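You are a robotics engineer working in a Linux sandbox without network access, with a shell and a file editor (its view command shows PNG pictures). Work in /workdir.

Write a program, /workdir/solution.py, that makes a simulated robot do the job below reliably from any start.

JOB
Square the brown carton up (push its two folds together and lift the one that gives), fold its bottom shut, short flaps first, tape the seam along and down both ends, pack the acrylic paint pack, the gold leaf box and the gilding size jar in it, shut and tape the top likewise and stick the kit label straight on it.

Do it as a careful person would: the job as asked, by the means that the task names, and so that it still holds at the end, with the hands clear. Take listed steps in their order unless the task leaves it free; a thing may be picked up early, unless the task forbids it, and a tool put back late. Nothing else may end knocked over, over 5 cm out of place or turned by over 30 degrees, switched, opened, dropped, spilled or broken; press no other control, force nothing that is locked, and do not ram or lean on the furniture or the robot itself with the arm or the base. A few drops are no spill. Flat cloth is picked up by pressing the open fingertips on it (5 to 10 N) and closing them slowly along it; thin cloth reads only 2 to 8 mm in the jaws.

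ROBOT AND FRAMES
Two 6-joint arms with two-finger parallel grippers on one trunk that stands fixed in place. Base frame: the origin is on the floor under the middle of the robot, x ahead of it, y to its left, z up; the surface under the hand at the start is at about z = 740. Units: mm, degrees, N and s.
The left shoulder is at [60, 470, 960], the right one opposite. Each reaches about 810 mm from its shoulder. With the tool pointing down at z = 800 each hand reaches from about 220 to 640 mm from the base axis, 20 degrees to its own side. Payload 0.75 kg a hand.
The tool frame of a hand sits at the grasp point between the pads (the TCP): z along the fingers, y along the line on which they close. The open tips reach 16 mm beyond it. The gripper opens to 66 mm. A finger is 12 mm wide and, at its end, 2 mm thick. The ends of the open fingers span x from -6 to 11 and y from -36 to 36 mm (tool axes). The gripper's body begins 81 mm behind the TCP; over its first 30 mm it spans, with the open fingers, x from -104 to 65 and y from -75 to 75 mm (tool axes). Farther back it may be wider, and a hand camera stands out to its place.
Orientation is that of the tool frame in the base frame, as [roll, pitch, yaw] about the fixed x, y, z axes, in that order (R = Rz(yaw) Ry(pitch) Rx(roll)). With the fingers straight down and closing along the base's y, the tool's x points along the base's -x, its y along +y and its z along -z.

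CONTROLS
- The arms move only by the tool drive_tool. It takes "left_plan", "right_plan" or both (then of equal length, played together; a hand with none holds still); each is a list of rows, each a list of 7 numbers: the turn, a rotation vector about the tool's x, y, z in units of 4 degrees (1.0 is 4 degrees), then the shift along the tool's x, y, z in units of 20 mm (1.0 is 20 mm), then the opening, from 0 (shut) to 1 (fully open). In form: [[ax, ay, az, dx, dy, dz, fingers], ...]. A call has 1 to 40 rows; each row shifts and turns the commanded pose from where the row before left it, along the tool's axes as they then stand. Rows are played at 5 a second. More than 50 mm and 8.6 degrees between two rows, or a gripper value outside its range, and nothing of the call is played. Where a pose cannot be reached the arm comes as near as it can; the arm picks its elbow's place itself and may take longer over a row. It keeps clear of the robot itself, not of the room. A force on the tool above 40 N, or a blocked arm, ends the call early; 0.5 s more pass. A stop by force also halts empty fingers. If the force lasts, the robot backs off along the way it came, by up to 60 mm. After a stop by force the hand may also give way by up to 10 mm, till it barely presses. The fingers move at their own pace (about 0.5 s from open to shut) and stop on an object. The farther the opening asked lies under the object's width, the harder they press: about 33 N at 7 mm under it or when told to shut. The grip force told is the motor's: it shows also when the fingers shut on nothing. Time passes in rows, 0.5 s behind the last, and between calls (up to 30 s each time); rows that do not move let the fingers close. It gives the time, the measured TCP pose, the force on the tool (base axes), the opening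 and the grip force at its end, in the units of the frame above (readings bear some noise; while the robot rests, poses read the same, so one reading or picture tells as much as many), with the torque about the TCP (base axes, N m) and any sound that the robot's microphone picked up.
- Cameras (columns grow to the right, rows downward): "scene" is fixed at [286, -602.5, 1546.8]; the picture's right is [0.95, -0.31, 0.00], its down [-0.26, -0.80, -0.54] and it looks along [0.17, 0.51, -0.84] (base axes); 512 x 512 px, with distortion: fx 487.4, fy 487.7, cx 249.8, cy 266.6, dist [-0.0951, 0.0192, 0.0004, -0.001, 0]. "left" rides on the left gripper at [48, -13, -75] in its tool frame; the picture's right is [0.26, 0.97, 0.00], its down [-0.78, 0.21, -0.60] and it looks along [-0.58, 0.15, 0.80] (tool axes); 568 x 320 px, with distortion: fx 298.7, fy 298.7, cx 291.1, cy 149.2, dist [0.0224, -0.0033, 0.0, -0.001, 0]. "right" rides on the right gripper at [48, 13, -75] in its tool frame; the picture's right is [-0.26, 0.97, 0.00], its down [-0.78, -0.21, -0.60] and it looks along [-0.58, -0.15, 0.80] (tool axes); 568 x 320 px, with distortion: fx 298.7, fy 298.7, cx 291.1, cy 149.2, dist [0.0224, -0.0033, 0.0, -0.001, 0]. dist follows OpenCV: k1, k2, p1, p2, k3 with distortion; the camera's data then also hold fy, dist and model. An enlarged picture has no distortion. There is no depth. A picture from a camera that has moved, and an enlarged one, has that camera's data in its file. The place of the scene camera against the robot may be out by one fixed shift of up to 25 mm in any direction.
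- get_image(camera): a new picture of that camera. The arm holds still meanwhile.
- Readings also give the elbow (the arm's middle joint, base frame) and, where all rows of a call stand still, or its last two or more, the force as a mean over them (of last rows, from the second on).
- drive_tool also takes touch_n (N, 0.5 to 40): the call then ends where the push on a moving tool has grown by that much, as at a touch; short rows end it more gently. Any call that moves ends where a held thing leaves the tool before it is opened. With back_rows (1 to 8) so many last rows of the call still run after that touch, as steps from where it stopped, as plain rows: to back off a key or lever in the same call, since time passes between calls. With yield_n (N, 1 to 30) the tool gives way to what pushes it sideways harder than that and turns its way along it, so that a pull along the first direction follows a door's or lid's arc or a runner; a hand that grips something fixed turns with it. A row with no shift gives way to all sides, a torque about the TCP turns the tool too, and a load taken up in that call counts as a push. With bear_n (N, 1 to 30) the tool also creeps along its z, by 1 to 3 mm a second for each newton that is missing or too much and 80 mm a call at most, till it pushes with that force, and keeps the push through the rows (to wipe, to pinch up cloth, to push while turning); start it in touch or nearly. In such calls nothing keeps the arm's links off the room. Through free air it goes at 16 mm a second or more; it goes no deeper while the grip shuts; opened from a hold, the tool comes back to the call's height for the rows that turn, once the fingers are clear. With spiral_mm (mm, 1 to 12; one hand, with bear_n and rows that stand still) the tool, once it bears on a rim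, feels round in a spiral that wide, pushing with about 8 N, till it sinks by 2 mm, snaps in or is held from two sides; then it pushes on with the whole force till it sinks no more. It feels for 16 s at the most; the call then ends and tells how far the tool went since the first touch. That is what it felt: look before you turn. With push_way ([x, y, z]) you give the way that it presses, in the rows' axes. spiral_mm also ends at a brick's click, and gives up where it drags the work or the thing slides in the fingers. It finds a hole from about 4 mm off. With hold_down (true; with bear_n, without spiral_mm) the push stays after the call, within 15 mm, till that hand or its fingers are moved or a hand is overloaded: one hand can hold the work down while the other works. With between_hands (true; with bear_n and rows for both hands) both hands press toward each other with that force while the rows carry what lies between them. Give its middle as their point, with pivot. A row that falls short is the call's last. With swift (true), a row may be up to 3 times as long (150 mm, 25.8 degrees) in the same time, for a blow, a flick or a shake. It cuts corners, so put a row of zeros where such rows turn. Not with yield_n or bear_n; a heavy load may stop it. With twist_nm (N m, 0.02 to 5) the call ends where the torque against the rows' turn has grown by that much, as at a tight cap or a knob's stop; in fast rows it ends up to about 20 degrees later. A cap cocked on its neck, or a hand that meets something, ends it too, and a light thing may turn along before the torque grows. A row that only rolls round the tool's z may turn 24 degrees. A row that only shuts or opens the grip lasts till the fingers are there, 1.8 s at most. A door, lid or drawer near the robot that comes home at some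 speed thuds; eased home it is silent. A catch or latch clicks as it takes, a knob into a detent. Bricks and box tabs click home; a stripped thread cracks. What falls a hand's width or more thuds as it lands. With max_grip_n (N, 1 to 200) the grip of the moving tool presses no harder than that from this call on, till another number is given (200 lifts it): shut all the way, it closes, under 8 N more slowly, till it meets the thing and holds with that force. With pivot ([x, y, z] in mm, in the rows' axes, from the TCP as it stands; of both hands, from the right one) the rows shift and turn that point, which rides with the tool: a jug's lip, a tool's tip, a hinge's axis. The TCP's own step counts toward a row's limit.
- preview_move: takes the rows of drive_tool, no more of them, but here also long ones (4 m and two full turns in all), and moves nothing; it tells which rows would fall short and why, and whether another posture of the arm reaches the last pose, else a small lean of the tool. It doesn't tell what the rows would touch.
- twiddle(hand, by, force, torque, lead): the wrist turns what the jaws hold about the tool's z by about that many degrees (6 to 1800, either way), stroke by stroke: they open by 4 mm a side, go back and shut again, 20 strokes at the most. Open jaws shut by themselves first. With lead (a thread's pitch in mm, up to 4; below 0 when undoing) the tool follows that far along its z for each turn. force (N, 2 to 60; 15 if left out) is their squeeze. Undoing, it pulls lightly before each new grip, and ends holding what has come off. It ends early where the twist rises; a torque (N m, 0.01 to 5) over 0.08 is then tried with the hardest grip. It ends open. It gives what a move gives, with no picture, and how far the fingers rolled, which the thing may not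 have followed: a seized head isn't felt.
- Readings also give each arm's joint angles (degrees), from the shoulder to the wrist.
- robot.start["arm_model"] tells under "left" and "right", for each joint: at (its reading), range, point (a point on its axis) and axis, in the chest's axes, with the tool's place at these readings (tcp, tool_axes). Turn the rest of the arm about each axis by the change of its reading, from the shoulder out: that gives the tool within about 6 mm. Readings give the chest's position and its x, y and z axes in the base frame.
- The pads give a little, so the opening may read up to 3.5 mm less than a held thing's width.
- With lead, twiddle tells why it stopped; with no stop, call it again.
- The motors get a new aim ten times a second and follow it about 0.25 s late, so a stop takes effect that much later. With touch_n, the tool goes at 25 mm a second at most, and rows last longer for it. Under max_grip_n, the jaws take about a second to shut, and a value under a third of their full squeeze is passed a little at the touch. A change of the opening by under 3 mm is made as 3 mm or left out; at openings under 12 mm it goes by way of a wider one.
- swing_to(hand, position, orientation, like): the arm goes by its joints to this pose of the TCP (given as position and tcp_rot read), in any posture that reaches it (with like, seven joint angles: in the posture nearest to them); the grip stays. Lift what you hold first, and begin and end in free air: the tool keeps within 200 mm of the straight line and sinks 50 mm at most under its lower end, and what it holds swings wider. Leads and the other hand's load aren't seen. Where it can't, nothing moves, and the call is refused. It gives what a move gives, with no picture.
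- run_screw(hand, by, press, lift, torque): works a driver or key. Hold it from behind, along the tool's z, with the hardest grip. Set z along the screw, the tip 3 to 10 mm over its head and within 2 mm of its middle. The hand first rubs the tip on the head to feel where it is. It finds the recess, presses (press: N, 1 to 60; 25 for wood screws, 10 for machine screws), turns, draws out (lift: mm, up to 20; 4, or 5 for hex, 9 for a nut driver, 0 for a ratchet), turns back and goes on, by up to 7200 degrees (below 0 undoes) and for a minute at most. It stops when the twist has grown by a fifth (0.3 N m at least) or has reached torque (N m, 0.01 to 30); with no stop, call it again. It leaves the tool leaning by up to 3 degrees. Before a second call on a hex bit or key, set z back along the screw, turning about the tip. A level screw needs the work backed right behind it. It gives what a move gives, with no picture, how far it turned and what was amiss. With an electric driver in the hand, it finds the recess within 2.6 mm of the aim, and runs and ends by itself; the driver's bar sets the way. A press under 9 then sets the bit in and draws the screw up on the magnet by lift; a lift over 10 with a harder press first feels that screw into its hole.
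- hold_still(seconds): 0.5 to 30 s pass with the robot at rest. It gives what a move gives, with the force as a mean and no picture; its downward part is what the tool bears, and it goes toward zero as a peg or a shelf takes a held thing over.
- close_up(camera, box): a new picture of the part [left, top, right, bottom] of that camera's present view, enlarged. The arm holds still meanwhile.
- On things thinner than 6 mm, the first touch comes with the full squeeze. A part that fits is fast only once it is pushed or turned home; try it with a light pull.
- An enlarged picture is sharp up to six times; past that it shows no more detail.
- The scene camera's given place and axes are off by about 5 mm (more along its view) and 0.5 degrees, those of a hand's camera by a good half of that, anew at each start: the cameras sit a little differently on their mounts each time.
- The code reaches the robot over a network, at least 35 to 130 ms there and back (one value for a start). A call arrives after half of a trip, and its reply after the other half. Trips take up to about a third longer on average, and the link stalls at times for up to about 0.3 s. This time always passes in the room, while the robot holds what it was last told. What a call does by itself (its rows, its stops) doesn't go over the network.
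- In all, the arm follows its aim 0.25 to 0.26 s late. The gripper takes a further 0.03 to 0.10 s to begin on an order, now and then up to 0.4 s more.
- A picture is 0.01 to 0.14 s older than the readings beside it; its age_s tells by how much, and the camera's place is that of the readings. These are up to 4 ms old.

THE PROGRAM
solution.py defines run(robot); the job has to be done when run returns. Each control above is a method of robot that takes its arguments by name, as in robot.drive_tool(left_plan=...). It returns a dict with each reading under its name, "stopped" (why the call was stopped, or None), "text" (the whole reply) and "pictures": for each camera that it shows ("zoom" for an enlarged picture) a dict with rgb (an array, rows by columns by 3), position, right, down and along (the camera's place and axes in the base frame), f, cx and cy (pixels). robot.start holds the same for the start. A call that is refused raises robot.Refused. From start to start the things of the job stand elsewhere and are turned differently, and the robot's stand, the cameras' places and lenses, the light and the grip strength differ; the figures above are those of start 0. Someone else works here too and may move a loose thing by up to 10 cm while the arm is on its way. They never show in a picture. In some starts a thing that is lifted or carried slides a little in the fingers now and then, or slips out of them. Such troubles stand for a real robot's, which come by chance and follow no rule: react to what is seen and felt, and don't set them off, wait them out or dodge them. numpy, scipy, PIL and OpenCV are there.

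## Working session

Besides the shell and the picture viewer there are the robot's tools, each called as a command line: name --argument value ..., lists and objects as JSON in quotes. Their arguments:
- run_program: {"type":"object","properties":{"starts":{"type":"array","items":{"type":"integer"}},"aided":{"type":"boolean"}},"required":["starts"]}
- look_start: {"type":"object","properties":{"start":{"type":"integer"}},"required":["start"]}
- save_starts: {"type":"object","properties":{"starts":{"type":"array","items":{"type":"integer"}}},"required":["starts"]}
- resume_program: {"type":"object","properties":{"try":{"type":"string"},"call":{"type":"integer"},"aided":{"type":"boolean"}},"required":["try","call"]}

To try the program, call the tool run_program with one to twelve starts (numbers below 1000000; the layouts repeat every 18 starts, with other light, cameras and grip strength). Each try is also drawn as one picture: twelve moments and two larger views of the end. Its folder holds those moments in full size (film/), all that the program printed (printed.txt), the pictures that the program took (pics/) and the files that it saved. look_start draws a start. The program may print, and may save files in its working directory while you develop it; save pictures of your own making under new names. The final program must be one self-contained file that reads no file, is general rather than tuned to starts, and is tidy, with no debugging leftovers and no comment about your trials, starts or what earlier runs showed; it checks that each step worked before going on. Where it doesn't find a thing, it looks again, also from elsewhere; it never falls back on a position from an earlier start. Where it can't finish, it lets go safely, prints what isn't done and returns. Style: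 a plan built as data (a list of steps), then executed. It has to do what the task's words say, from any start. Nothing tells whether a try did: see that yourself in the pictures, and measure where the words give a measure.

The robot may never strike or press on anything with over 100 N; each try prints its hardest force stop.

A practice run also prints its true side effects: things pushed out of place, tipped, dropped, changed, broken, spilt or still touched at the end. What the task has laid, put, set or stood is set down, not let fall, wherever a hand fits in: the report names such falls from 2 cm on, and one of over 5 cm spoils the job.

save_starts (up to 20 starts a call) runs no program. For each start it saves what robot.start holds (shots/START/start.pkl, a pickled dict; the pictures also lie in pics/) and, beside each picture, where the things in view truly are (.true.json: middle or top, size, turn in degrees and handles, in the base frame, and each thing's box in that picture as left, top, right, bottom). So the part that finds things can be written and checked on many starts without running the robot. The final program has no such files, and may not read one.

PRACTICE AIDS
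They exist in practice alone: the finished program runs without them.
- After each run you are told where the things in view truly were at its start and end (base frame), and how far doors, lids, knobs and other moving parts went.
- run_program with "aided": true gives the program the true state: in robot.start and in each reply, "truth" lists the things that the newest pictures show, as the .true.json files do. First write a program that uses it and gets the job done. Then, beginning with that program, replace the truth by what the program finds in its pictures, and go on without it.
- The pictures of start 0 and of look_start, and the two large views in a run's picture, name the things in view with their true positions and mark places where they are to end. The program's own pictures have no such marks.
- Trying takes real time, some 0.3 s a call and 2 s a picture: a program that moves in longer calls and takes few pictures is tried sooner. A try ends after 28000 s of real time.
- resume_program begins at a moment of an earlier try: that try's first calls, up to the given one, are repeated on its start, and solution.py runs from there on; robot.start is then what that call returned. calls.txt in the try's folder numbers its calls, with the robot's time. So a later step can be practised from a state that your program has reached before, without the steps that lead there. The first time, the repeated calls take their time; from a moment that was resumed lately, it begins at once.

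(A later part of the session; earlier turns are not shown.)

```bash
cd /workdir/src; sed -n 780,1075p s5_steps.py
```

```text
def spread_flaps(job, walls):
    carton = job.scene.carton
    move = job.reach(carton, lambda: spread_move(job, carton, walls), "spread the flaps")
    job.play("spread", *move.tracks)
    job.scene.carton = carton.with_flaps(walls, SPREAD_REST)
    job.rig.wait(5)
    job.play("leave", *move.tracks)


# ---------------------------------------------------------------------------- taping

# Angles between fingers and handle: for taping, and once the gun has sagged against the palm.
GUN_DIPS, SAGGED_DIP = (45.0, 50.0, 55.0), 33.0
TAB = 36.0      # how far down each end the roller goes
BUTT, NOSE = vec(-128, -18, -4), vec(153, -50, -27)     # about which the gun is turned over


def gun_grip(dip, spot=(-40, -18, 0), roll=180):
    """The hand in the gun's frame. The pads' middle is on the handle's axis, or else the gun
    would swivel whenever it yields in the jaws."""
    return shift(*spot) @ aim(0, dip, roll) @ shift(z=PADS)


def gun_grasp(arm, dip):
    sagged, gun = invert(gun_grip(SAGGED_DIP)), invert(gun_grip(dip))
    load = Load(np.vstack([place_balls(each, GUN_BALLS) for each in (sagged, gun)]),
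                GUN_WEIGHT, place(gun, GUN_CENTRE), place(gun, ROLLER))
    return Grasp(arm, gun_grip(dip), 21.8, .55, HARDEST, load)


def stroke_legs(carton, dip, bite):
    """The gun's nose is laid against the near wall, which undoes any sag. The roller then goes up
    the right end, along the seam and down the left end, and the gun tips forward to cut the tape.

    The gun yields in the jaws, so the roller is aimed `bite` deep into the ends; at the left end,
    the yielding takes it lower and nearer than it is aimed.
    """
    top, corner = top_of(carton) @ shift(z=CARD / 2), LENGTH / 2 + CARD
    side, grip, sag = corner + ROLLER_RADIUS, gun_grip(dip), 3.2 * (dip - SAGGED_DIP)

    def key(along, up, slant, push=0, press=0, across=0, aside=0, **how):
        gun = top @ shift(along, across, up) @ rot_y(-slant) @ rot_x(-90) @ shift(*-ROLLER)
        return Key(gun @ grip, 0, top[:3, :3] @ (push, -aside, -press), **how)

    def seating(off, up=-20, along=-80, **how):
        return key(along, up, -85, across=WIDTH / 2 + CARD + GUN_HEIGHT + ROLLER[2] + off, **how)

    def left_end(slant, push=5, away=-bite):
        blade = (rot_y(-slant) @ rot_x(-90))[0, :3] @ (BLADE - ROLLER)
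        up = np.interp(slant, (-155, -120), (18, 10)) - TAB
        return key(corner + max(ROLLER_RADIUS, -blade) + away, up, slant, -push, across=-6, pace=3)

    rising = bite + 5 - side
    return {
        "near": [seating(sag + 20, 30), seating(sag + 12)],
        "seat": [seating(0, aside=1, pace=6), seating(0, aside=1, rows=3)],
        "round": [seating(20), seating(20, along=-side - 35), key(-side - 35, -30, -85, across=40),
                  key(-side - 20, -TAB, -85)],
        "start": [key(-side, -TAB, -85, pace=6), key(rising, -TAB, -85, 8, rows=6),
                  key(rising, -6, -90, 8, pace=4)]
        + [key(along - corner, up, -90, push, press, rows=2) for along, up, push, press in (
            (0, 8, 3, 0), (1, 18, 2, 0), (3, 28, 1, 0), (16, 26, 0, 0), (25, 15, 0, 8))],
        "roll": [key(-50, ROLLER_RADIUS, -89, 1, 8, pace=6), key(0, ROLLER_RADIUS, -94, 0, 8, pace=8)],
        "finish": [key(30, ROLLER_RADIUS, -95, 2, 8, pace=8)]
        + [key(*point, pace=4) for point in (
            (corner - 4, ROLLER_RADIUS, -130, 2, 5), (corner + 8, 11, -136, 2, 4), (side + 6, 2, -142, 1, 2),
            (side + 4, -6, -146, 0, 2), (side - bite, -10, -155, -5, 2, -6))]
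        + [left_end(slant) for slant in range(-155, -117, 3)],
        "leave": [left_end(-118, 0, 40)._replace(pace=8), key(side + 45, 20, -115)]}


def stroke_move(job, carton):
    scene = job.scene

    def option(dip):
        grasp = gun_grasp(job.right, dip)
        load = replace(grasp.load, balls=place_balls(invert(grasp.pose), GUN_BALLS))
        return Move((Track(job.right, stroke_legs(carton, dip, 7 + 3 * (job.retries % 2)),
                           scene.room(scene.carton, scene.gun, *scene.items), load=load),), grasp=grasp), dip

    return best_of(map(option, GUN_DIPS), lambda pair: min(2 * pair[0].spare, AMPLE))


def steadying_track(job, carton):
    """The left hand holds the carton down, off to the side where the gun will pass."""
    def legs(toward, dip):
        def key(up, press=0, **how):
            return Key(top_of(carton) @ shift(60, -58, up) @ aim(toward, dip), 0, -press * Z, **how)

        return {"near": [key(40), key(30)], "press": [key(9), key(9, 26, rows=5)],
                "leave": [key(9, rows=3), key(40)]}

    return first_fair(Track(job.left, legs(*style), work_room(job.scene))
                      for style in ((122, 37), (130, 37), (138, 39), (140, 46)))


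def sealing_move(job, carton):
    """All that it still takes to shut and tape the carton where it stands, to rate the place."""
    *folding, cover = closing_move(job, carton).tracks
    tracks, shut = (cover,), carton
    if carton.flaps[0].min() < 70:
        tracks += (*folding, *short_flap_move(job, carton).tracks)
        shut = carton.at(shift(5, 15) @ carton.pose @ rot_z(-5))
    if Move(tracks).spare > 0:
        tracks += (steadying_track(job, shut), *stroke_move(job, shut)[0].tracks)
    return Move(tracks, (carton,)).heeding(work_room(job.scene))


def tape_shows(job):
    """Whether tape shows along the seam and down both ends; each hand looks from its own end."""
    top, end = top_of(job.scene.carton), LENGTH / 2 + CARD
    stations = [*itertools.product((end, -end), (-12, -30)), *((x, CARD / 2) for x in range(-90, 91, 36))]
    points = place(top, [(x, y + dy, z) for x, z in stations for y in (0, -52, 52)
                         for dy in (-5, 0, 5)]).reshape(-1, 3, 3, 3)
    (along, up), found = np.transpose(stations), np.zeros(len(stations), bool)
    for arm in job.rig.arms:
        own = arm.side * along > 0
        for picture in job.eyes.inspect(arm, place(top, (arm.side * end, 0, -15)), top[:3, :3] @ (arm.side, 0, .7)):
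            warmth = picture.warmth(points).mean(-1)
            found |= (own | (up > 0)) & (warmth[:, 0] > np.fmax(warmth[:, 1], warmth[:, 2]) + .12)
            if found[own].all():
                break
    return found.all()


def take_gun(job, dips):
    """Pick up the gun with one of these angles between fingers and handle."""
    gun = job.scene.gun

    def option(dip):
        grasp = gun_grasp(job.right, dip)
        handle = shift(*origin(grasp.pose))
        askew = (gun.pose @ handle @ rot_z(turn) @ invert(handle) for turn in (0, 6, -6, 12, -12))
        return Move((pick_track(grasp, askew, job.scene.room(gun), 100),), grasp=grasp)

    move = job.reach(gun, lambda: best_of(map(option, dips)), "take the tape gun", hands=1)
    job.pick_up(gun, move.grasp, move.tracks[0])


def tape_seam(job):
    scene, arm = job.scene, job.right
    if job.left.is_free:
        cover_flaps(job)
        job.eyes.update(scene.carton)
    move, dip = stroke_move(job, scene.carton)
    stroke, grip = feasible(move, "tape the seam").tracks[0], move.grasp.pose
    planned_for = scene.carton.pose

    def corrected(end):
        """The stroke, moved by as much as the gun has slid in the jaws and that end of the carton has
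        shifted. A small slide is hard to measure and counts for less."""
        job.check_hold()
        job.eyes.update(scene.carton)
        roller = place(job.eyes.in_hand(scene.gun, arm, grip).thing.pose, ROLLER)
        slide = roller - place(arm.pose @ invert(grip), ROLLER)
        require(np.linalg.norm(slide) < 40, "the tape gun sits askew in the jaws")
        spot, trust = end * LENGTH / 2 * X, np.clip(np.linalg.norm(slide) / 20, .5, 1)
        return stroke.shifted(place(scene.carton.pose, spot) - place(planned_for, spot) - trust * slide)

    take_gun(job, (dip, 44, 41))
    job.approach(stroke)
    job.check_hold()
    job.play("seat", stroke)
    job.play("round", stroke)
    job.rig.settle(arm)
    start = corrected(-1)
    job.play("start", start)
    job.play("roll", start)
    if np.linalg.norm(arm.miss) > 20:
        job.rig.play(start["roll"].reversed())
        raise Trouble("the tape gun has caught on a flap")
    job.holds_flaps = False
    job.draw_back(job.left)
    steady = feasible(steadying_track(job, scene.carton), "hold the carton", AT_A_PINCH)
    job.approach(steady)
    job.play("press", steady)
    finish = corrected(1)
    job.play("finish", finish)
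    job.play("leave", finish)
    job.put_back()
    job.play("leave", steady)


def spots_near(pose):
    return [shift(x, y) @ pose @ rot_z(turn)
            for y, x, turn in itertools.product((0, -60, 60, -120, 120), (0, -40, 40), (0, -30))]


def toppling_move(job, home):
    """Take a gun that stands on its edge by the roll, and set it down near its place, leaning far over."""
    gun = job.scene.gun
    room, side = job.scene.room(gun), gun.stance[1, 2]
    leaning = about(vec(0, -26 * side, -GUN_HEIGHT), rot_x(50 * side))

    def option(dip, turn):
        grip = shift(*place(gun.stance, ROLL) + (-28, -1.5 * side, 10 * side)) @ aim(0, dip, turn)
        held = invert(grip) @ gun.stance
        grasp = Grasp(job.right, grip, 53, 1.0, HARDEST,
                      Load(place_balls(held, GUN_BALLS), GUN_WEIGHT, place(held, GUN_CENTRE)))
        put = best_of(put_track(grasp, spot @ leaning, room, slide=105)
                      for spot in spots_near(home @ shift(ROLL[0], 80 * side)))
        return Move((pick_track(grasp, [gun.pose], room), put), grasp=grasp)

    return best_of(itertools.starmap(option, itertools.product((90, 70, 110, 50, 130), (0, 180))))


def overturning_move(job, home):
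    """Take a gun that lies face down by the end of its handle. It swivels in the jaws as it is drawn
    up to hang, and again as it is laid down near its place, nose first and the right way up."""
    gun, lift, slants = job.scene.gun, 300, np.linspace(72, 0, 9)
    room, lifted = job.scene.room(gun), shift(z=lift) @ gun.pose @ gun.stance @ about(BUTT, rot_y(-90))

    def laying(pick, grasp, roll, spot):
        def key(pose, dip, opening=0, **how):
            return Key(pose @ gun_grip(dip, BUTT, roll), opening, **how)

        way = [spot @ shift(slant / 2) @ about(NOSE, rot_y(slant)) for slant in slants]
        hanging = shift(z=40) @ way[0] @ about(BUTT, rot_y(90 - slants[0]))
        legs = {"near": [key(lifted, 0), key(hanging, 0), key(hanging, -40)],
                "down": [key(pose, 50 - slant, pace=10) for pose, slant in zip(way, slants)],
                "open": [key(spot, 50, .5, rows=3)], "leave": [key(shift(z=90) @ spot, 50, .5, pace=15)]}
        swept = place_balls(np.vstack([blend(lifted, hanging, np.linspace(0, 1, 9)), way]), GUN_BALLS)
        return Move((pick, Track(grasp.arm, legs, room, start=pick.rows[-1], load=grasp.load)),
                    limit=min(AMPLE, leeway(gaps(swept, room.boxes).min())), grasp=grasp)

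    def option(dip, roll):
        grasp = gun_grasp(job.right, dip)._replace(pose=gun.stance @ gun_grip(-dip, BUTT, roll),
                                                   load=Load(weight=GUN_WEIGHT))
        pick = pick_track(grasp, [gun.pose], room, lift)
        if pick.spare <= 0:
            return Move((pick,))
        return best_of(laying(pick, grasp, roll, spot) for spot in spots_near(home))

    return best_of(itertools.starmap(option, itertools.product((90, 70, 110, 50, 130), (180, 0))))


def righting_move(job, home):
    gun = job.scene.gun
    require(not gun.is_flat, "the tape gun has fallen over")
    return (toppling_move if gun.on_edge else overturning_move)(job, home)


def return_gun(job):
    """A gun that has slipped out of the hand is laid flat and taken back to its place."""
    gun, home = job.scene.gun, job.homes.get(job.scene.gun.name)
    if home is None:
        return
    job.eyes.find(gun)
    if not gun.is_flat:
        butt = place(job.transfer(gun, lambda: righting_move(job, home), "lay the tape gun flat") @ gun.stance, BUTT)
        gun.pose = shift(*(butt - place(home, BUTT))[:2]) @ home
        (gun.stance, gun.shape), job.homes[gun.name] = GUN_POSTURES[0], home
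        job.eyes.find(gun)
        require(gun.is_flat, "the tape gun has not come to lie flat")
    take_gun(job, (55, 44, 70, 85, 100))
    job.put_back()


def tow_to_sealing(job):
    """While spread flaps bar the carton's ends, it is drawn along by its long flaps."""
    carton, mover = job.scene.carton, lift_move
    if carton.flaps[0, [LEFT, RIGHT]].min() < -12:
        carton, mover = carton.with_flaps((NEAR, FAR), -8), tow_move
    relocate(job, mover, [carton.moved_to(*p) for p in sealing_places(job.scene)], sealing_move,
             "shut and tape the carton")


# ---------------------------------------------------------------------------- the items

ITEM_GRIP, ITEM_BITE = 10.0, 14.0       # squeeze, and how far the fingertips reach down the sides
SNUG = 6.0      # how much nearer to other things than a hand an item may come


def item_grasps(arm, item, turns=(0,), tilts=(0, 14, -14, 26, -26)):
    """Ways to hold the item with the jaws across its width."""
    points = item.box(np.eye(4)).dots(28)
    room_along = (item.size[0] - item.size[1]) / 3
    for tilt, turn, along in itertools.product(tilts, turns, sorted({0, room_along, -room_along}, key=abs)):
        grip = shift(along, 0, item.size[2] - ITEM_BITE) @ aim(turn, 90 - tilt)
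        held = place(invert(grip), points)
        yield Grasp(arm, grip, item.size[1] - 1, 1.0, ITEM_GRIP, Load(as_balls(held, -SNUG), 1.0, held.mean(0)))


def item_pick(item, grasp, room):
    """The best way to the item. A round one may be taken from any side; any one may be taken a
    little askew, as it rocks into line with the jaws."""
    turns, held = (0, 180) if item.turns else range(0, 360, 30), shift(*origin(grasp.pose))
    poses = (item.pose @ rot_z(turn) @ held @ rot_x(lean) @ invert(held) for lean in (0, 8, -8) for turn in turns)
    return pick_track(grasp, poses, room)


def free_poses(scene, item, moves):
    """Poses on the left of the table in which the item is easy to take and out of the moves' way;
    first those with table all round it, against which it shows best."""
```

```bash
cd /workdir/src; cat s4_2eyes.py; cat /tmp/t2.py; cat /tmp/tu.py
```

```text
# ---------------------------------------------------------------------------- looking

TABLE_LOW, TABLE_HIGH = vec(220, -720), vec(900, 480)       # where things may lie
LOOKOUTS = (((400, 80), (420, 280), (460, -470), (600, -200)),
            ((540, 180), (320, 200), (350, -600), (400, -250)),
            ((420, -60), (540, 380), (560, -580), (620, -20)))
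LOOKS = np.array([aim(toward, dip, roll) for toward in range(0, 360, 30)
                  for dip in (42, 56, 70, 84) for roll in range(0, 360, 45)])
RESTS = [vec(inward, lean, elbow, 0, 75, 0) for inward in (10, -25, -60, -85)
         for lean, elbow in ((-35, 125), (-15, 95), (-50, 150))]
JOINT_ERROR, HAND_CAMERA_ERROR, SCENE_CAMERA_ERROR = (
    vec(1, 1, 1, 2.5, 2.5, 2.5), vec(2, 2, 3, .3, .3, .3), vec(14, 14, 14, .5, .5, .5))
SLIGHT = 400.0      # area by which a shape may disagree with the pictures
SLIPPAGE = vec(8, 2, 8, 4, 10, 4)       # how far a thing may shift and turn about the pads' middle


def extent(thing):
    """The middle of the thing, and how far it reaches from there."""
    corners = np.vstack([box.dots(1e3) for box in thing.boxes()])
    middle = (corners.min(0) + corners.max(0)) / 2
    return middle, np.linalg.norm(corners - middle, axis=1).max()


def offset_between(first, second):
    """How far apart two estimates of a thing are, at the most."""
    corners = np.vstack([box.dots(1e3) for box in first.boxes()])
    return np.linalg.norm(place(second.pose @ invert(first.pose), corners) - corners, axis=1).max()


class Sighting(NamedTuple):
    thing: object
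    fit: Fit

    def tell(self, thing, roughly=False):
        """If the sighting is good enough, let the thing be as it was seen."""
        good = self.fit.sure or (roughly and self.fit.share > SURE and self.fit.matched > 4)
        if good:
            vars(thing).update(vars(self.thing))
        return good


def best_sighting(sightings):
    return max(sightings, key=lambda sighting: sighting.fit.score, default=None)


class Eyes:
    """Finds the things with the cameras, moving the arms to see or to let see."""

    def __init__(self, rig, scene):
        self.rig, self.scene = rig, scene
        shots = rig.robot.start["pictures"]
        self.fixed = Camera("scene", None, shots["scene"])
        self.hands = {arm: Camera(arm.name, arm, shots[arm.name]) for arm in rig.arms}
        self.wide = Picture(self.fixed, shots["scene"], self.body())

    def body(self):
        return np.vstack([arm.body(Load()) for arm in self.rig.arms])

    def snap(self, camera):
        shot = self.rig.call("get_image", camera=camera.name)["pictures"][camera.name]
        return Picture(camera, shot, self.body())

    def zoom(self, point, radius):
        """The fixed camera's picture of what lies round the point."""
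        local = place(invert(self.wide.pose), point)
        limit = len(self.wide.shown)
        half = np.clip(self.wide.lens[0, 0] * radius / local[2], limit / 10, limit / 2)
        spot = self.wide.pixels(local).clip(half, limit - half)
        reply = self.rig.call("close_up", camera="scene", box=np.r_[spot - half, spot + half].round().tolist())
        return Picture(self.fixed, reply["pictures"]["zoom"], self.body())

    def glance(self, point, radius):
        """Pictures from those cameras that see the point as the arms stand."""
        def sees(arm):
            local = place(invert(arm.pose @ self.hands[arm].mount), point)
            return local[2] < 550 and np.hypot(*local[:2]) < .7 * local[2] + radius

        return [self.zoom(point, radius + 100)] + [
            self.snap(camera) for arm, camera in self.hands.items() if sees(arm)]

    def viewpoints(self, arm, point, distances):
        """Joint angles, clear of everything, with which the hand's camera looks at the point."""
        poses = np.vstack([shift(*point) @ LOOKS @ back(distance) for distance in distances])
        joints = arm.solve(poses @ invert(self.hands[arm].mount))[0]
        joints = joints[((joints > JOINT_LOW + 10) & (joints < JOINT_HIGH - 10)).all(1)
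                        & (joints[:, 2] > 30) & (np.abs(joints[:, 3]) < 100) & (joints[:, 4] > 20)]
        return self.clear(arm, joints)

    def clear(self, arm, joints):
        balls = arm.balls(joints, 1.0)
        return joints[(self.scene.room().gaps(balls, strict=True) > 35)
                      & (ball_gaps(balls, self.rig.other(arm).body()) > 50)]

    def take_place(self, arm, choices, point, radius):
        """Go to the nearest of the joint angles that leave the fixed camera its view."""
        eye = origin(self.wide.pose)
        rays = point + radius * np.vstack([NOWHERE, np.eye(3), -np.eye(3)[:2]]) - eye
        balls = arm.balls(choices, 1.0)
        aside = np.linalg.norm(np.cross(balls[..., None, :3] - eye, unit(rays)), axis=-1)
        blocked = (aside < balls[..., 3:] + 10).any(1).mean(1)
        costs = sweep(choices - arm.joints) + 1200 * blocked
        for joints in choices[np.argsort(costs)[:4]]:
            with suppress(NoWay):
                return self.rig.travel(arm, joints, self.scene.room(), 1.0)
        raise NoWay(f"the {arm.name} arm cannot get to a place to look from")

    def rest(self, arm, point, radius=150):
        self.take_place(arm, self.clear(arm, np.array(RESTS)), point, radius)

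    def face(self, arm, point, radius):
        """A picture of what lies round the point from that hand; none if it cannot get there."""
        choices = self.viewpoints(arm, point, np.maximum(vec(1.7, 2.2, 2.7) * radius, 250))
        if not len(choices):
            self.rest(arm, point, radius)
            return []
        self.take_place(arm, choices, point, radius)
        return [self.snap(self.hands[arm])]

    def inspect(self, arm, point, outward):
        """Close pictures of the point from several places, all as nearly `outward` of it as can be."""
        choices = self.viewpoints(arm, point, (220, 270, 330))
        eyes = origin(arm.hand(choices) @ self.hands[arm].mount)
        ranked = choices[np.argsort(-unit(eyes - point) @ outward)]
        for group in np.array_split(ranked[:30], 3):
            with suppress(NoWay):
                self.take_place(arm, group, point, 0)
                yield self.snap(self.hands[arm])

    def watchers(self, y):
        """The free arms that can look at that part of the table."""
        return [arm for arm in self.rig.arms if arm.is_free and arm.side * y > -300]

    def views(self, point, radius):
        pictures = [picture for arm in self.watchers(point[1]) for picture in self.face(arm, point, radius)]
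        return pictures + [self.zoom(point, radius + 100)]

    def surroundings(self, thing):
        return [self.scene.table] + ROBOT_BOXES + self.scene.boxes(thing)

    def is_apart(self, thing):
        """Whether the thing's middle lies outside of all other things."""
        return gaps(as_balls(origin(thing.boxes()[0].pose)[None]), self.scene.boxes(thing)) > 10

    def refine(self, thing, pictures):
        """The nearest match. For a close fit, the fixed camera gets some slack, so that the hands' decide."""
        def sketch(values):
            self.fixed.error = error + np.r_[values[-2:], np.zeros(4)]
            return thing.varied(values[:-2]).boxes()

        error, slack = self.fixed.error, vec(6, 6) * thing.close_fit
        result = fit(pictures, sketch, np.r_[thing.spread, slack], (16, 9, 5, 3), self.surroundings(thing))
        self.fixed.error, seen = error, thing.varied(result.values[:-2])
        return Sighting(seen, result._replace(matched=0) if thing.close_fit and not self.is_apart(seen) else result)

    def locate(self, thing, pictures, low=TABLE_LOW, high=TABLE_HIGH):
        """Matches for the thing between two corners on the table."""
        motions = search(pictures, thing.boxes(), self.surroundings(thing), low, high,
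                         thing.turns, thing.grain)
        sightings = [self.refine(thing.at(motion @ thing.pose), pictures) for motion in motions]
        return [sighting for sighting in sightings if self.is_apart(sighting.thing)]

    def near_by(self, thing, pictures):
        """The best match for the thing in the shape it is believed to have."""
        spot, best = origin(thing.boxes()[0].pose)[:2], self.refine(thing, pictures)
        if best.fit.share < .8:
            best = best_sighting([best] + self.locate(thing, pictures, spot - 150, spot + 150))
        return best if best.fit.share > .88 else self.refine(best.thing, pictures)

    def reshape(self, best, pictures):
        """Try other shapes for as long as they account for more of what the pictures show."""
        middle, radius = extent(best.thing)
        seen = Silhouette(pictures, middle, radius + 90, *self.surroundings(best.thing))

        def misfit(thing):
            return seen.misfit(thing.boxes())

        while best.thing.rivals() and misfit(best.thing) > SLIGHT:
            best = self.refine(best.thing, pictures)
            rival = max((self.refine(shape, pictures) for shape in sorted(best.thing.rivals(), key=misfit)[:10]),
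                        key=lambda sighting: sighting.fit.share - misfit(sighting.thing) / 5e3)
            if misfit(rival.thing) > .8 * misfit(best.thing) - SLIGHT / 2:
                break
            best = rival
        return best

    def sight(self, postures, pictures):
        """The best match for a thing in the first of the postures or, while that is poor, in the others."""
        sightings = []
        for guess in postures:
            sighting = self.near_by(guess, pictures)
            if not sightings or sighting.fit.share > SURE:
                sightings.append(self.reshape(sighting, pictures))
            if best_sighting(sightings).fit.share > (.9 if guess.close_fit else PLAIN):
                break
        return best_sighting(sightings)

    def find(self, thing, all_round=False):
        """Bring what is believed about the thing up to date, by a glance if that will do."""
        sighting = self.sight([thing], self.glance(*extent(thing)))
        if all_round or not sighting.fit.plain:
            guess = sighting.thing if sighting.fit.sure else thing
            sighting = self.sight(guess.postures(), self.views(*extent(guess)))
        if not sighting.tell(thing):
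            self.discover([thing])

    def update(self, thing):
        """Correct what is believed about the thing by what shows as the arms stand."""
        self.near_by(thing, self.glance(*extent(thing))).tell(thing)

    def in_hand(self, thing, arm, grip):
        """The thing's pose as the cameras show it in the hand, which took it with the pose `grip`."""
        def held(values):
            return thing.at(arm.pose @ back(PADS) @ nudge(values) @ invert(grip @ back(PADS)))

        result = fit(self.glance(*extent(held(np.zeros(6)))), lambda values: held(values).boxes(),
                     SLIPPAGE, (25, 16, 9, 5, 3, 3), BACKDROP)
        return Sighting(held(result.values), result)

    def confirm(self, thing, tolerance, leniency):
        """Whether the thing is where it is believed to be, by what shows as the arms stand. For a close
        fit, even a single edge is worth heeding."""
        sighting = self.refine(thing, self.glance(*extent(thing)))
        near = offset_between(thing, sighting.thing) < tolerance + leniency + sighting.fit.doubt
        sighting.tell(thing, roughly=thing.close_fit)
        hidden = sighting.fit.shown < min(12, 4 + 3 * sighting.fit.matched + leniency)
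        return hidden or (near and sighting.fit.share > SURE - .09 * leniency)

    def discover(self, things, pictures=()):
        """Search the whole table for the things, from ever more places."""
        missing, pictures = list(things), list(pictures)
        for spots in LOOKOUTS:
            for x, y in spots:
                arm = self.rig.left if y > -100 else self.rig.right
                if arm.is_free:
                    pictures += self.face(arm, vec(x, y, TABLE), 160)
            pictures.append(self.snap(self.fixed))
            for thing in list(missing):
                best = best_sighting(sighting for posture in thing.postures()
                                     for sighting in self.locate(posture, pictures))
                if best and (self.sight([best.thing], pictures).tell(thing)
                             or self.sight([best.thing], self.views(*extent(best.thing))).tell(thing)):
                    missing = [other for other in missing if other is not thing]
            if not missing:
                return pictures
        raise Trouble("cannot find the " + " and the ".join(thing.name for thing in missing))

    def table_edges(self, pictures):
        """How near and how far to the left the table shows."""
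        xs, ys = np.arange(150, 900, 5.0), np.arange(-900, 650, 5.0)
        grid = np.stack(np.meshgrid(xs, ys, [TABLE], indexing="ij"), -1)[:, :, 0]
        shows = np.any([picture.shares("table", grid) > .6 for picture in pictures], 0)
        return xs[shows.sum(1) > 40].min(), ys[shows.sum(0) > 20].max()

    def calibration_views(self, arm, point, count=10):
        """Pictures of what lies at the point from postures that differ much."""
        self.rest(self.rig.other(arm), point)
        choices, chosen = self.viewpoints(arm, point, (300, 350, 400, 470)), [arm.joints]
        for _ in range(min(count, len(choices))):
            apart = np.linalg.norm((choices[:, None] - chosen) * vec(2, 2, 1.5, 1, 1, .6), axis=-1)
            chosen.append(choices[apart.min(1).argmax()])
        chosen, pictures = chosen[1:], []
        while chosen:
            joints = chosen.pop(np.argmin(sweep(np.array(chosen) - arm.joints)))
            with suppress(NoWay):
                self.rig.travel(arm, joints, self.scene.room(), 1.0)
                pictures.append(self.snap(self.hands[arm]))
        return pictures

    def calibrate(self, carton, pictures):
        """Find the errors of joints and cameras with which all pictures show one flat carton."""
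        def sketch(values):
            rows = values[12:].reshape(5, 6).copy()
            self.fixed.error = rows[0]
            for i, (arm, camera) in enumerate(self.hands.items()):
                arm.offsets, camera.error = rows[1 + i], rows[3 + i]
            return carton.varied(values[:12]).boxes()

        spread = np.r_[2 * carton.spread, SCENE_CAMERA_ERROR, JOINT_ERROR, JOINT_ERROR,
                       HAND_CAMERA_ERROR, HAND_CAMERA_ERROR]
        result = fit(pictures, sketch, spread, (55, 40, 25, 14, 8, 5, 3, 3), self.surroundings(carton))
        sketch(result.values)
        for arm in self.rig.arms:
            arm.start_afresh()
        return carton.varied(result.values[:12])

    def spot_flat_carton(self):
        """Roughly where the flat carton lies; the cameras need not agree yet."""
        guess = Carton.lying(shift(z=TABLE), FLAT)
        for x, y in ((430, -130), (450, -280), (450, 20)):
            pictures = self.views(vec(x, y, TABLE), 190)
            best = best_sighting(s for picture in pictures for s in self.locate(guess, [picture]))
            if best and best.fit.sure:
                return best.thing
        raise Trouble("cannot find the flat carton")

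    def survey(self):
        """Calibrate arms and cameras on the flat carton, then find everything else."""
        scene, arms = self.scene, self.rig.arms
        for arm in arms:
            self.rig.swing(arm, arm.joints)
        carton = self.spot_flat_carton()
        middle = origin(carton.pose)
        pictures = [picture for arm in arms for picture in self.calibration_views(arm, middle)]
        self.rest(self.rig.right, middle)
        pictures.append(self.zoom(middle, 230))
        carton = self.calibrate(carton, pictures)
        scene.near_edge, _ = self.table_edges(pictures)
        scene.carton = self.calibrate(carton, pictures)
        require(self.refine(scene.carton, pictures).fit.share > .8, "the pictures of the flat carton do not agree")
        paint, box, jar = scene.items
        things = [scene.feeder, scene.gun, scene.leaflet, paint, jar, box]
        scene.near_edge, scene.left_edge = self.table_edges(pictures + self.discover(things, pictures[::3]))
        scene.unseen = []
exec(open('/workdir/src/off.py').read())
ims=[]
for run,lo,hi in (('119_start3010',342,360),('119_start3006',259,277),('119_start3020',278,296),('119_start3008',341,359),('119_start3011',203,221)):
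    E,pics,S=replay(run,99); t=S['truth']['red tape gun']; G=S['gauge']@shift(*t['centre'])@rot_z(t['yaw']); g=E.scene.gun
    P=pics(lo,hi); out=[]
    for po in g.postures():
        t0=time.time(); b=best_sighting(E.locate(po,P))
        if b:
            own=b.thing.pose@b.thing.stance; out.append(f'{b.fit.matched}/{b.fit.shown} d{b.fit.doubt:.1f} e{(origin(own)-origin(G))[:2]} {wrap(heading(own)-heading(G)):.0f}')
        else: out.append('-')
    print(run,len(P),' | '.join(out),flush=True)
    if b: ims+= [draw(p,b.thing.boxes(),E.surroundings(g)) for p in P if np.isfinite(p.shares('red',origin(b.thing.boxes()[0].pose)[None,None])).any()][:3]
sheet([cv2.resize(i,(568,320)) for i in ims],3)
exec(open('/tmp/ld.py').read())
import os,random
runs=sorted(glob.glob('/workdir/runs/12[01]_*'))[:18]
k=int(ARGS[0]); rng=np.random.default_rng(1)
for d in runs[k::2]:
    r=os.path.basename(d); out=[]
    for ck in (9,22):
      for shape in GUN_SHAPES[1:]:
        job=load(r,ck); g=job.scene.gun; home=g.pose.copy()
        res=[]
        for t in range(2):
            while True:
                g.shape=shape; g.pose=shift(*rng.normal(0,45,2))@home@shift(ROLL[0])@rot_z(rng.normal(0,30))
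                if gaps(as_balls(np.vstack([b.dots(30) for b in g.boxes()]))[None],job.scene.boxes(g))[0]>5: break
            t0=time.time(); m=toppling_move(job,home)
            res.append(f'{m.spare:.0f}'+('' if m.spare>0 else '('+' '.join(why(t) for t in m.tracks if t.spare<=0)+f' {origin(g.pose)[:2]} {heading(g.pose):.0f})'))
        out.append(' '.join(res))
    print(r,int(r[-4:])%18,origin(home)[:2],' | '.join(out),flush=True)
```

```bash
cd /workdir/src; cat dev_common.py; cat s6_main.py; cat /tmp/ld.py; for r in 3006 3008 3010 3011 3020; do ls /workdir/runs/119_start$r/ck*.pkl | tr '\n' ' '; echo; done
```

```text
# ============================================================ development overlay
import json, glob, pickle, sys, types, time, os
np.set_printoptions(precision=1, suppress=True, linewidth=220)
EDGE = [225,320,225,225,280,270,275,287,260,295,293,230,295,215,287,277,297,260]
LEFT_EDGE = [445,450,495,495,450,550,500,500,480,420,500,370,380,445,370,400,500,480]
LEAF = [685,775,605,680,730,725,728,690,695,755,735,655,728,690,728,712,675,690]
HUB = [(478,-527,22),(554,-472,38),(495,-405,27),(466,-470,-12),(522,-499,11),(569,-372,23),(519,-466,17),(546,-341,3),(487,-438,13),(535,-567,-8),(532,-430,29),(461,-646,-1),(519,-550,12),(455,-503,10),(566,-594,2),(504,-558,13),(523,-476,7),(491,-488,-5)]
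CAL = {8:{'right':vec(-0.45,-0.49,0.79,0.71,-0.83,-1.02),'left':vec(-0.82,-0.12,0.14,2.3,0.44,1.24)},13:{'right':vec(-0.52,-0.89,1.04,0.73,-0.91,-0.36),'left':vec(0.55,0.19,-0.46,-3.3,2.12,1.6)}}
WALLS = ('front','right','back','left')
def kabsch(P,Q):
    a,b=P.mean(0),Q.mean(0); U,_,Vt=np.linalg.svd((Q-b).T@(P-a)); T=np.eye(4); T[:3,:3]=U@np.diag([1,1,np.linalg.det(U@Vt)])@Vt; T[:3,3]=b-T[:3,:3]@a
    return T
def true_carton(things, old=None):
    T={t['name']:t for t in things}; g=lambda n:T.get('brown carton'+n)
    an=[t['now'] if w!='back' else 180-t['now'] for w in WALLS[1:] if (t:=g(f' {w} wall'))]
    fl=np.array([[(g(f' {w} {e} flap') or {}).get('now',np.nan) for w in WALLS] for e in('bottom','top')],float)
    if old is not None: fl=np.where(np.isnan(fl),old.flaps,fl)
    c=Carton(np.eye(4),an[0] if an else (old.shear if old else FLAT),np.nan_to_num(fl)); pan=c.boxes(); P,Q=[],[]
    for i,w in enumerate(WALLS):
        for j,n in enumerate((f' {w} wall' if i else '',f' {w} bottom flap',f' {w} top flap')):
            if g(n): P.append(origin(pan[3*i+j].pose)); Q.append(g(n)['centre'])
    if len(P)<3 or np.linalg.svd(np.array(P)-np.mean(P,0))[1][1]<10: return None
    c.pose=kabsch(np.array(P),np.array(Q,float)); return c
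def tidy(c):
    if abs(c.pose[2,2])>.7:
        c=c.upright(); return replace(c,pose=shift(*origin(c.pose))@rot_z(heading(c.pose)))
    if c.pose[2,1]>0:
        b=c.base; return replace(Carton.lying(shift(*origin(b)[:2],TABLE)@rot_z(heading(b)),c.shear),flaps=c.flaps)
    return c
def foot(t): return shift(*t['centre'][:2],t['foot_top_z'][0])@rot_z(t['yaw'])
def layout_things(n):
    T={}
    for f in glob.glob(f'/workdir/shots/{n}/pics/*.true.json'):
        for t in json.load(open(f))['things']: T[t['name']]=t
    return T
def fill_scene(scene,n):
    T=layout_things(n); t=T.get('brown carton') or dict(centre=[505,-75],yaw=-128)
    scene.carton=Carton.lying(shift(*t['centre'][:2],TABLE)@rot_z(t['yaw']+90),FLAT)
    if 'brown carton' not in T and true_carton(T.values()): scene.carton=tidy(true_carton(T.values()))
    for it in scene.items: it.pose=foot(T[it.name])
    t=T['kit label']; scene.feeder.pose=shift(*t['centre'][:2],TABLE)@rot_z(t['yaw']+90)@shift(26)
    x,y,a=HUB[n]; scene.gun.pose=shift(x,y,TABLE+GUN_HEIGHT)@rot_z(a)@shift(*-ROLL)
    scene.near_edge,scene.left_edge=EDGE[n],LEFT_EDGE[n]; scene.unseen=[]
    scene.leaflet.pose=shift(LEAF[n],-175,TABLE)
def layout_of(start):
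    T={t['name']:t for t in start['truth']}; score=[]
    for n in range(18):
        L=layout_things(n); score.append(np.mean([np.linalg.norm(vec(*L[k]['centre'])-T[k]['centre']) for k in T if k in L and 'centre' in T[k]]))
    return int(np.argmin(score))
def show(c):
    if abs(c.pose[2,2])>.7:
        c=c.upright(); return f"up {origin(c.pose)} az {heading(c.pose):.1f} tilt {np.degrees(np.arccos(min(1,c.pose[2,2]))):.0f} sh {c.shear:.0f} fl {c.flaps[0].round()} {c.flaps[1].round()}"
    return f"ly {origin(c.pose)} x {c.pose[:3,0]*100} z {c.pose[:3,2]*100} sh {c.shear:.0f} fl {np.abs(c.flaps).max(1).round()}"

def regun(scene):
    g=scene.gun; scene.gun=Gun(**vars(g))
    if abs(g.shape[0].pose[2,2])>.9: scene.gun.shape=GUN
def draw(p,boxes,others,scale=1.):
    im=cv2.undistort(p.shot['rgb'],p.lens,vec(*p.shot.get('dist',[0]*5)))[...,::-1].copy(); im[p.shown<.5,0]=np.minimum(im[p.shown<.5,0],200)+40
    im=cv2.resize(im,None,fx=scale,fy=scale,interpolation=cv2.INTER_CUBIC)
    o=outline_of(boxes,origin(p.pose),4,others); pts=place(invert(p.pose),o.on(boxes)); n=o.normals@p.pose[:3,:3]
    for c in set(o.colours):
        k=o.colours==c; off,found,vis=p.find_edges(c,pts[k],n[k],4)
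        for uv,a,f,v in zip(p.pixels(pts[k]),off,found,vis):
            if v: cv2.circle(im,tuple((((uv+.5)*scale-.5)*16).round().astype(int).tolist()),24,(0,255,0) if f and abs(a)<3 else (0,255,255) if f else (0,0,255),-1,cv2.LINE_AA,4)
    return im
def strip(ims,h=320): return np.hstack([cv2.resize(i,(int(i.shape[1]*h/i.shape[0]),h),interpolation=cv2.INTER_AREA) for i in ims])
# ---------------------------------------------------------------------------- checks

def seen_carton(job, all_round=False):
    job.eyes.find(job.scene.carton, all_round)
    return job.scene.carton


def is_squared(carton):
    return abs(carton.shear - 90) < 13


def lies_ready(job):
    carton = seen_carton(job)
    return is_squared(carton) or erecting_move(job, carton).spare > 0


def is_open(job):
    return seen_carton(job).shear >= GAPING


def is_square(job):
    return is_squared(seen_carton(job))


def is_set(job, standing, work):
    carton = seen_carton(job)
    return carton.stands == standing and work(job, carton).spare > 0


def stands_for_sealing(job):
    return is_set(job, True, sealing_move)


def is_turned(job):
    return is_set(job, False, standing_move) or job.scene.carton.stands_on_bottom


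def is_top_up(job):
    return is_set(job, True, packing_move) and job.scene.carton.stands_on_bottom


def flaps_within(job, walls, least, most, all_round=False):
    angles = seen_carton(job, all_round).flaps[0, list(walls)]
    return least < angles.min() and angles.max() < most


def is_shut(job):
    """Whether all flaps are down; a hand that holds them has to bear on both sides of the seam."""
    if not flaps_within(job, range(4), 70, 100):
        return False
    _, across, up = place(invert(top_of(job.scene.carton)), origin(job.left.pose))
    return job.left.is_free or (abs(across) < 19 and 0 < up < 20)


def is_taped(job):
    seen_carton(job)
    return not job.holds_flaps and tape_shows(job) and is_shut(job)


def gun_is_back(job):
    return job.held is None and job.scene.gun.name not in job.homes


def is_packed(job, index):
    seen_carton(job)
    item = job.scene.items[index]
    return item.slot is not None and item_shows(job, item)


def is_labelled(job):
    seen_carton(job)
    skew = label_skew(job)
    return skew is not None and abs(skew) < 10


def hands_are_clear(job):
    return all(gaps(arm.body(), job.scene.boxes()) > 20 for arm in job.rig.arms)


# ---------------------------------------------------------------------------- the plan

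class Step(NamedTuple):
    name: str
    do: Callable
    check: Callable
    anchor: bool = False    # after a setback, the work goes on from the last anchor


def sealing(end, placing):
    gun_in_place = Step("have the tape gun in its place", return_gun, gun_is_back, anchor=True)
    return [gun_in_place,
            placing,
            Step(f"fold the short {end} flaps", fold_short_flaps,
                 partial(flaps_within, walls=(LEFT, RIGHT), least=55, most=100, all_round=True)),
            Step(f"fold the long {end} flaps", fold_long_flaps, is_shut),
            Step(f"tape the {end}", tape_seam, is_taped),
            gun_in_place]


def spreading(kind, walls):
    return Step(f"spread the {kind} flaps", partial(spread_flaps, walls=walls),
                partial(flaps_within, walls=walls, least=-90, most=-12))


PLAN = [
    Step("find the things", lambda job: job.eyes.survey(), lambda job: not job.scene.unseen, anchor=True),
    Step("lay the flat carton ready", lay_carton_ready, lies_ready, anchor=True),
    Step("push its folds together and lift the one that gives", open_carton, is_open),
    Step("square the carton up", square_carton, is_square),
    *sealing("bottom", Step("stand it bottom up",
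                            partial(set_carton, standing=True, places=sealing_places, work=sealing_move),
                            stands_for_sealing)),
    Step("lay it on its side", partial(set_carton, standing=False, places=turning_places, work=standing_move),
         is_turned, anchor=True),
    Step("stand it top up", partial(set_carton, standing=True, places=packing_places, work=packing_move),
         is_top_up),
    spreading("long", (NEAR, FAR)),
    spreading("short", (LEFT, RIGHT)),
    *(Step(f"pack the {item.name}", partial(pack_item, index=index), partial(is_packed, index=index))
      for index, item in enumerate(Scene().items)),
    *sealing("top", Step("draw it over for taping", tow_to_sealing, stands_for_sealing)),
    Step("make room for the label", make_room_for_label, partial(is_set, standing=True, work=label_move),
         anchor=True),
    Step("stick the label on", stick_label, is_labelled),
    Step("take the hands clear", clear_hands, hands_are_clear, anchor=True),
]
MOST_RETRIES = 5


def work_through(job, plan):
    """Carry out the steps, going back after setbacks; returns those that are not done."""
    index, begun, retries = 0, 0, [0] * len(plan)
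    while index < len(plan):
        step, job.retries = plan[index], retries[index]
        try:
            if index >= begun or not step.check(job):
                begun = max(begun, index + 1)
                step.do(job)
                require(step.check(job), "it has not worked")
            index += 1
        except (Trouble, ValueError) as trouble:
            print(f"Setback at '{step.name}': {trouble}")
            with suppress(Trouble, ValueError):
                job.let_go()
            retries[index] += 1
            if retries[index] > MOST_RETRIES or job.held:
                break
            while index and not plan[index].anchor:
                index -= 1
    return plan[index:]


def run(robot):
    job = Job(robot)
    undone = work_through(job, PLAN)
    if undone and job.scene.carton and not job.held:
        with suppress(Trouble, ValueError):
            clear_hands(job)
    for step in undone:
        print("Not done:", step.name)
import sys; ARGS=sys.argv[1:]; sys.argv=sys.argv[:1]
exec(open('/workdir/src/dry.py').read())
np.set_printoptions(precision=1,suppress=True,linewidth=170)
def dec(v):
    if isinstance(v,tuple) and v and isinstance(v[0],str) and v[0]=='@': return globals()[v[1]](**{k:dec(x) for k,x in v[2].items() if v[1]=='Box' or k in globals()[v[1]].__dataclass_fields__})
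    if isinstance(v,list): return [dec(x) for x in v]
    return v
def load(run,ck):
    d=f'/workdir/runs/{run}'; f=Fake(0); f.start=pickle.load(open(d+'/start.pkl','rb')); job=Job(f); S=pickle.load(open(f'{d}/ck{ck:02d}.pkl','rb'))
    for a in job.rig.arms:
        for k,v in S['arms'][a.name].items(): setattr(a,k,Load(**v) if k=='load' else v)
        a.read=a.read+a.offsets; a.offsets=a.offsets*0
    for k,v in S['scene'].items(): setattr(job.scene,k,dec(v))
    regun(job.scene); return job
/workdir/runs/119_start3006/ck01.pkl /workdir/runs/119_start3006/ck02.pkl /workdir/runs/119_start3006/ck03.pkl /workdir/runs/119_start3006/ck04.pkl /workdir/runs/119_start3006/ck05.pkl /workdir/runs/119_start3006/ck06.pkl /workdir/runs/119_start3006/ck99.pkl 
/workdir/runs/119_start3008/ck01.pkl /workdir/runs/119_start3008/ck02.pkl /workdir/runs/119_start3008/ck03.pkl /workdir/runs/119_start3008/ck04.pkl /workdir/runs/119_start3008/ck05.pkl /workdir/runs/119_start3008/ck06.pkl /workdir/runs/119_start3008/ck99.pkl 
/workdir/runs/119_start3010/ck01.pkl /workdir/runs/119_start3010/ck02.pkl /workdir/runs/119_start3010/ck03.pkl /workdir/runs/119_start3010/ck04.pkl /workdir/runs/119_start3010/ck05.pkl /workdir/runs/119_start3010/ck06.pkl /workdir/runs/119_start3010/ck99.pkl 
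/workdir/runs/119_start3011/ck01.pkl /workdir/runs/119_start3011/ck02.pkl /workdir/runs/119_start3011/ck03.pkl /workdir/runs/119_start3011/ck04.pkl /workdir/runs/119_start3011/ck05.pkl /workdir/runs/119_start3011/ck06.pkl /workdir/runs/119_start3011/ck99.pkl 
/workdir/runs/119_start3020/ck01.pkl /workdir/runs/119_start3020/ck02.pkl /workdir/runs/119_start3020/ck03.pkl /workdir/runs/119_start3020/ck04.pkl /workdir/runs/119_start3020/ck05.pkl /workdir/runs/119_start3020/ck06.pkl /workdir/runs/119_start3020/ck99.pkl 
```

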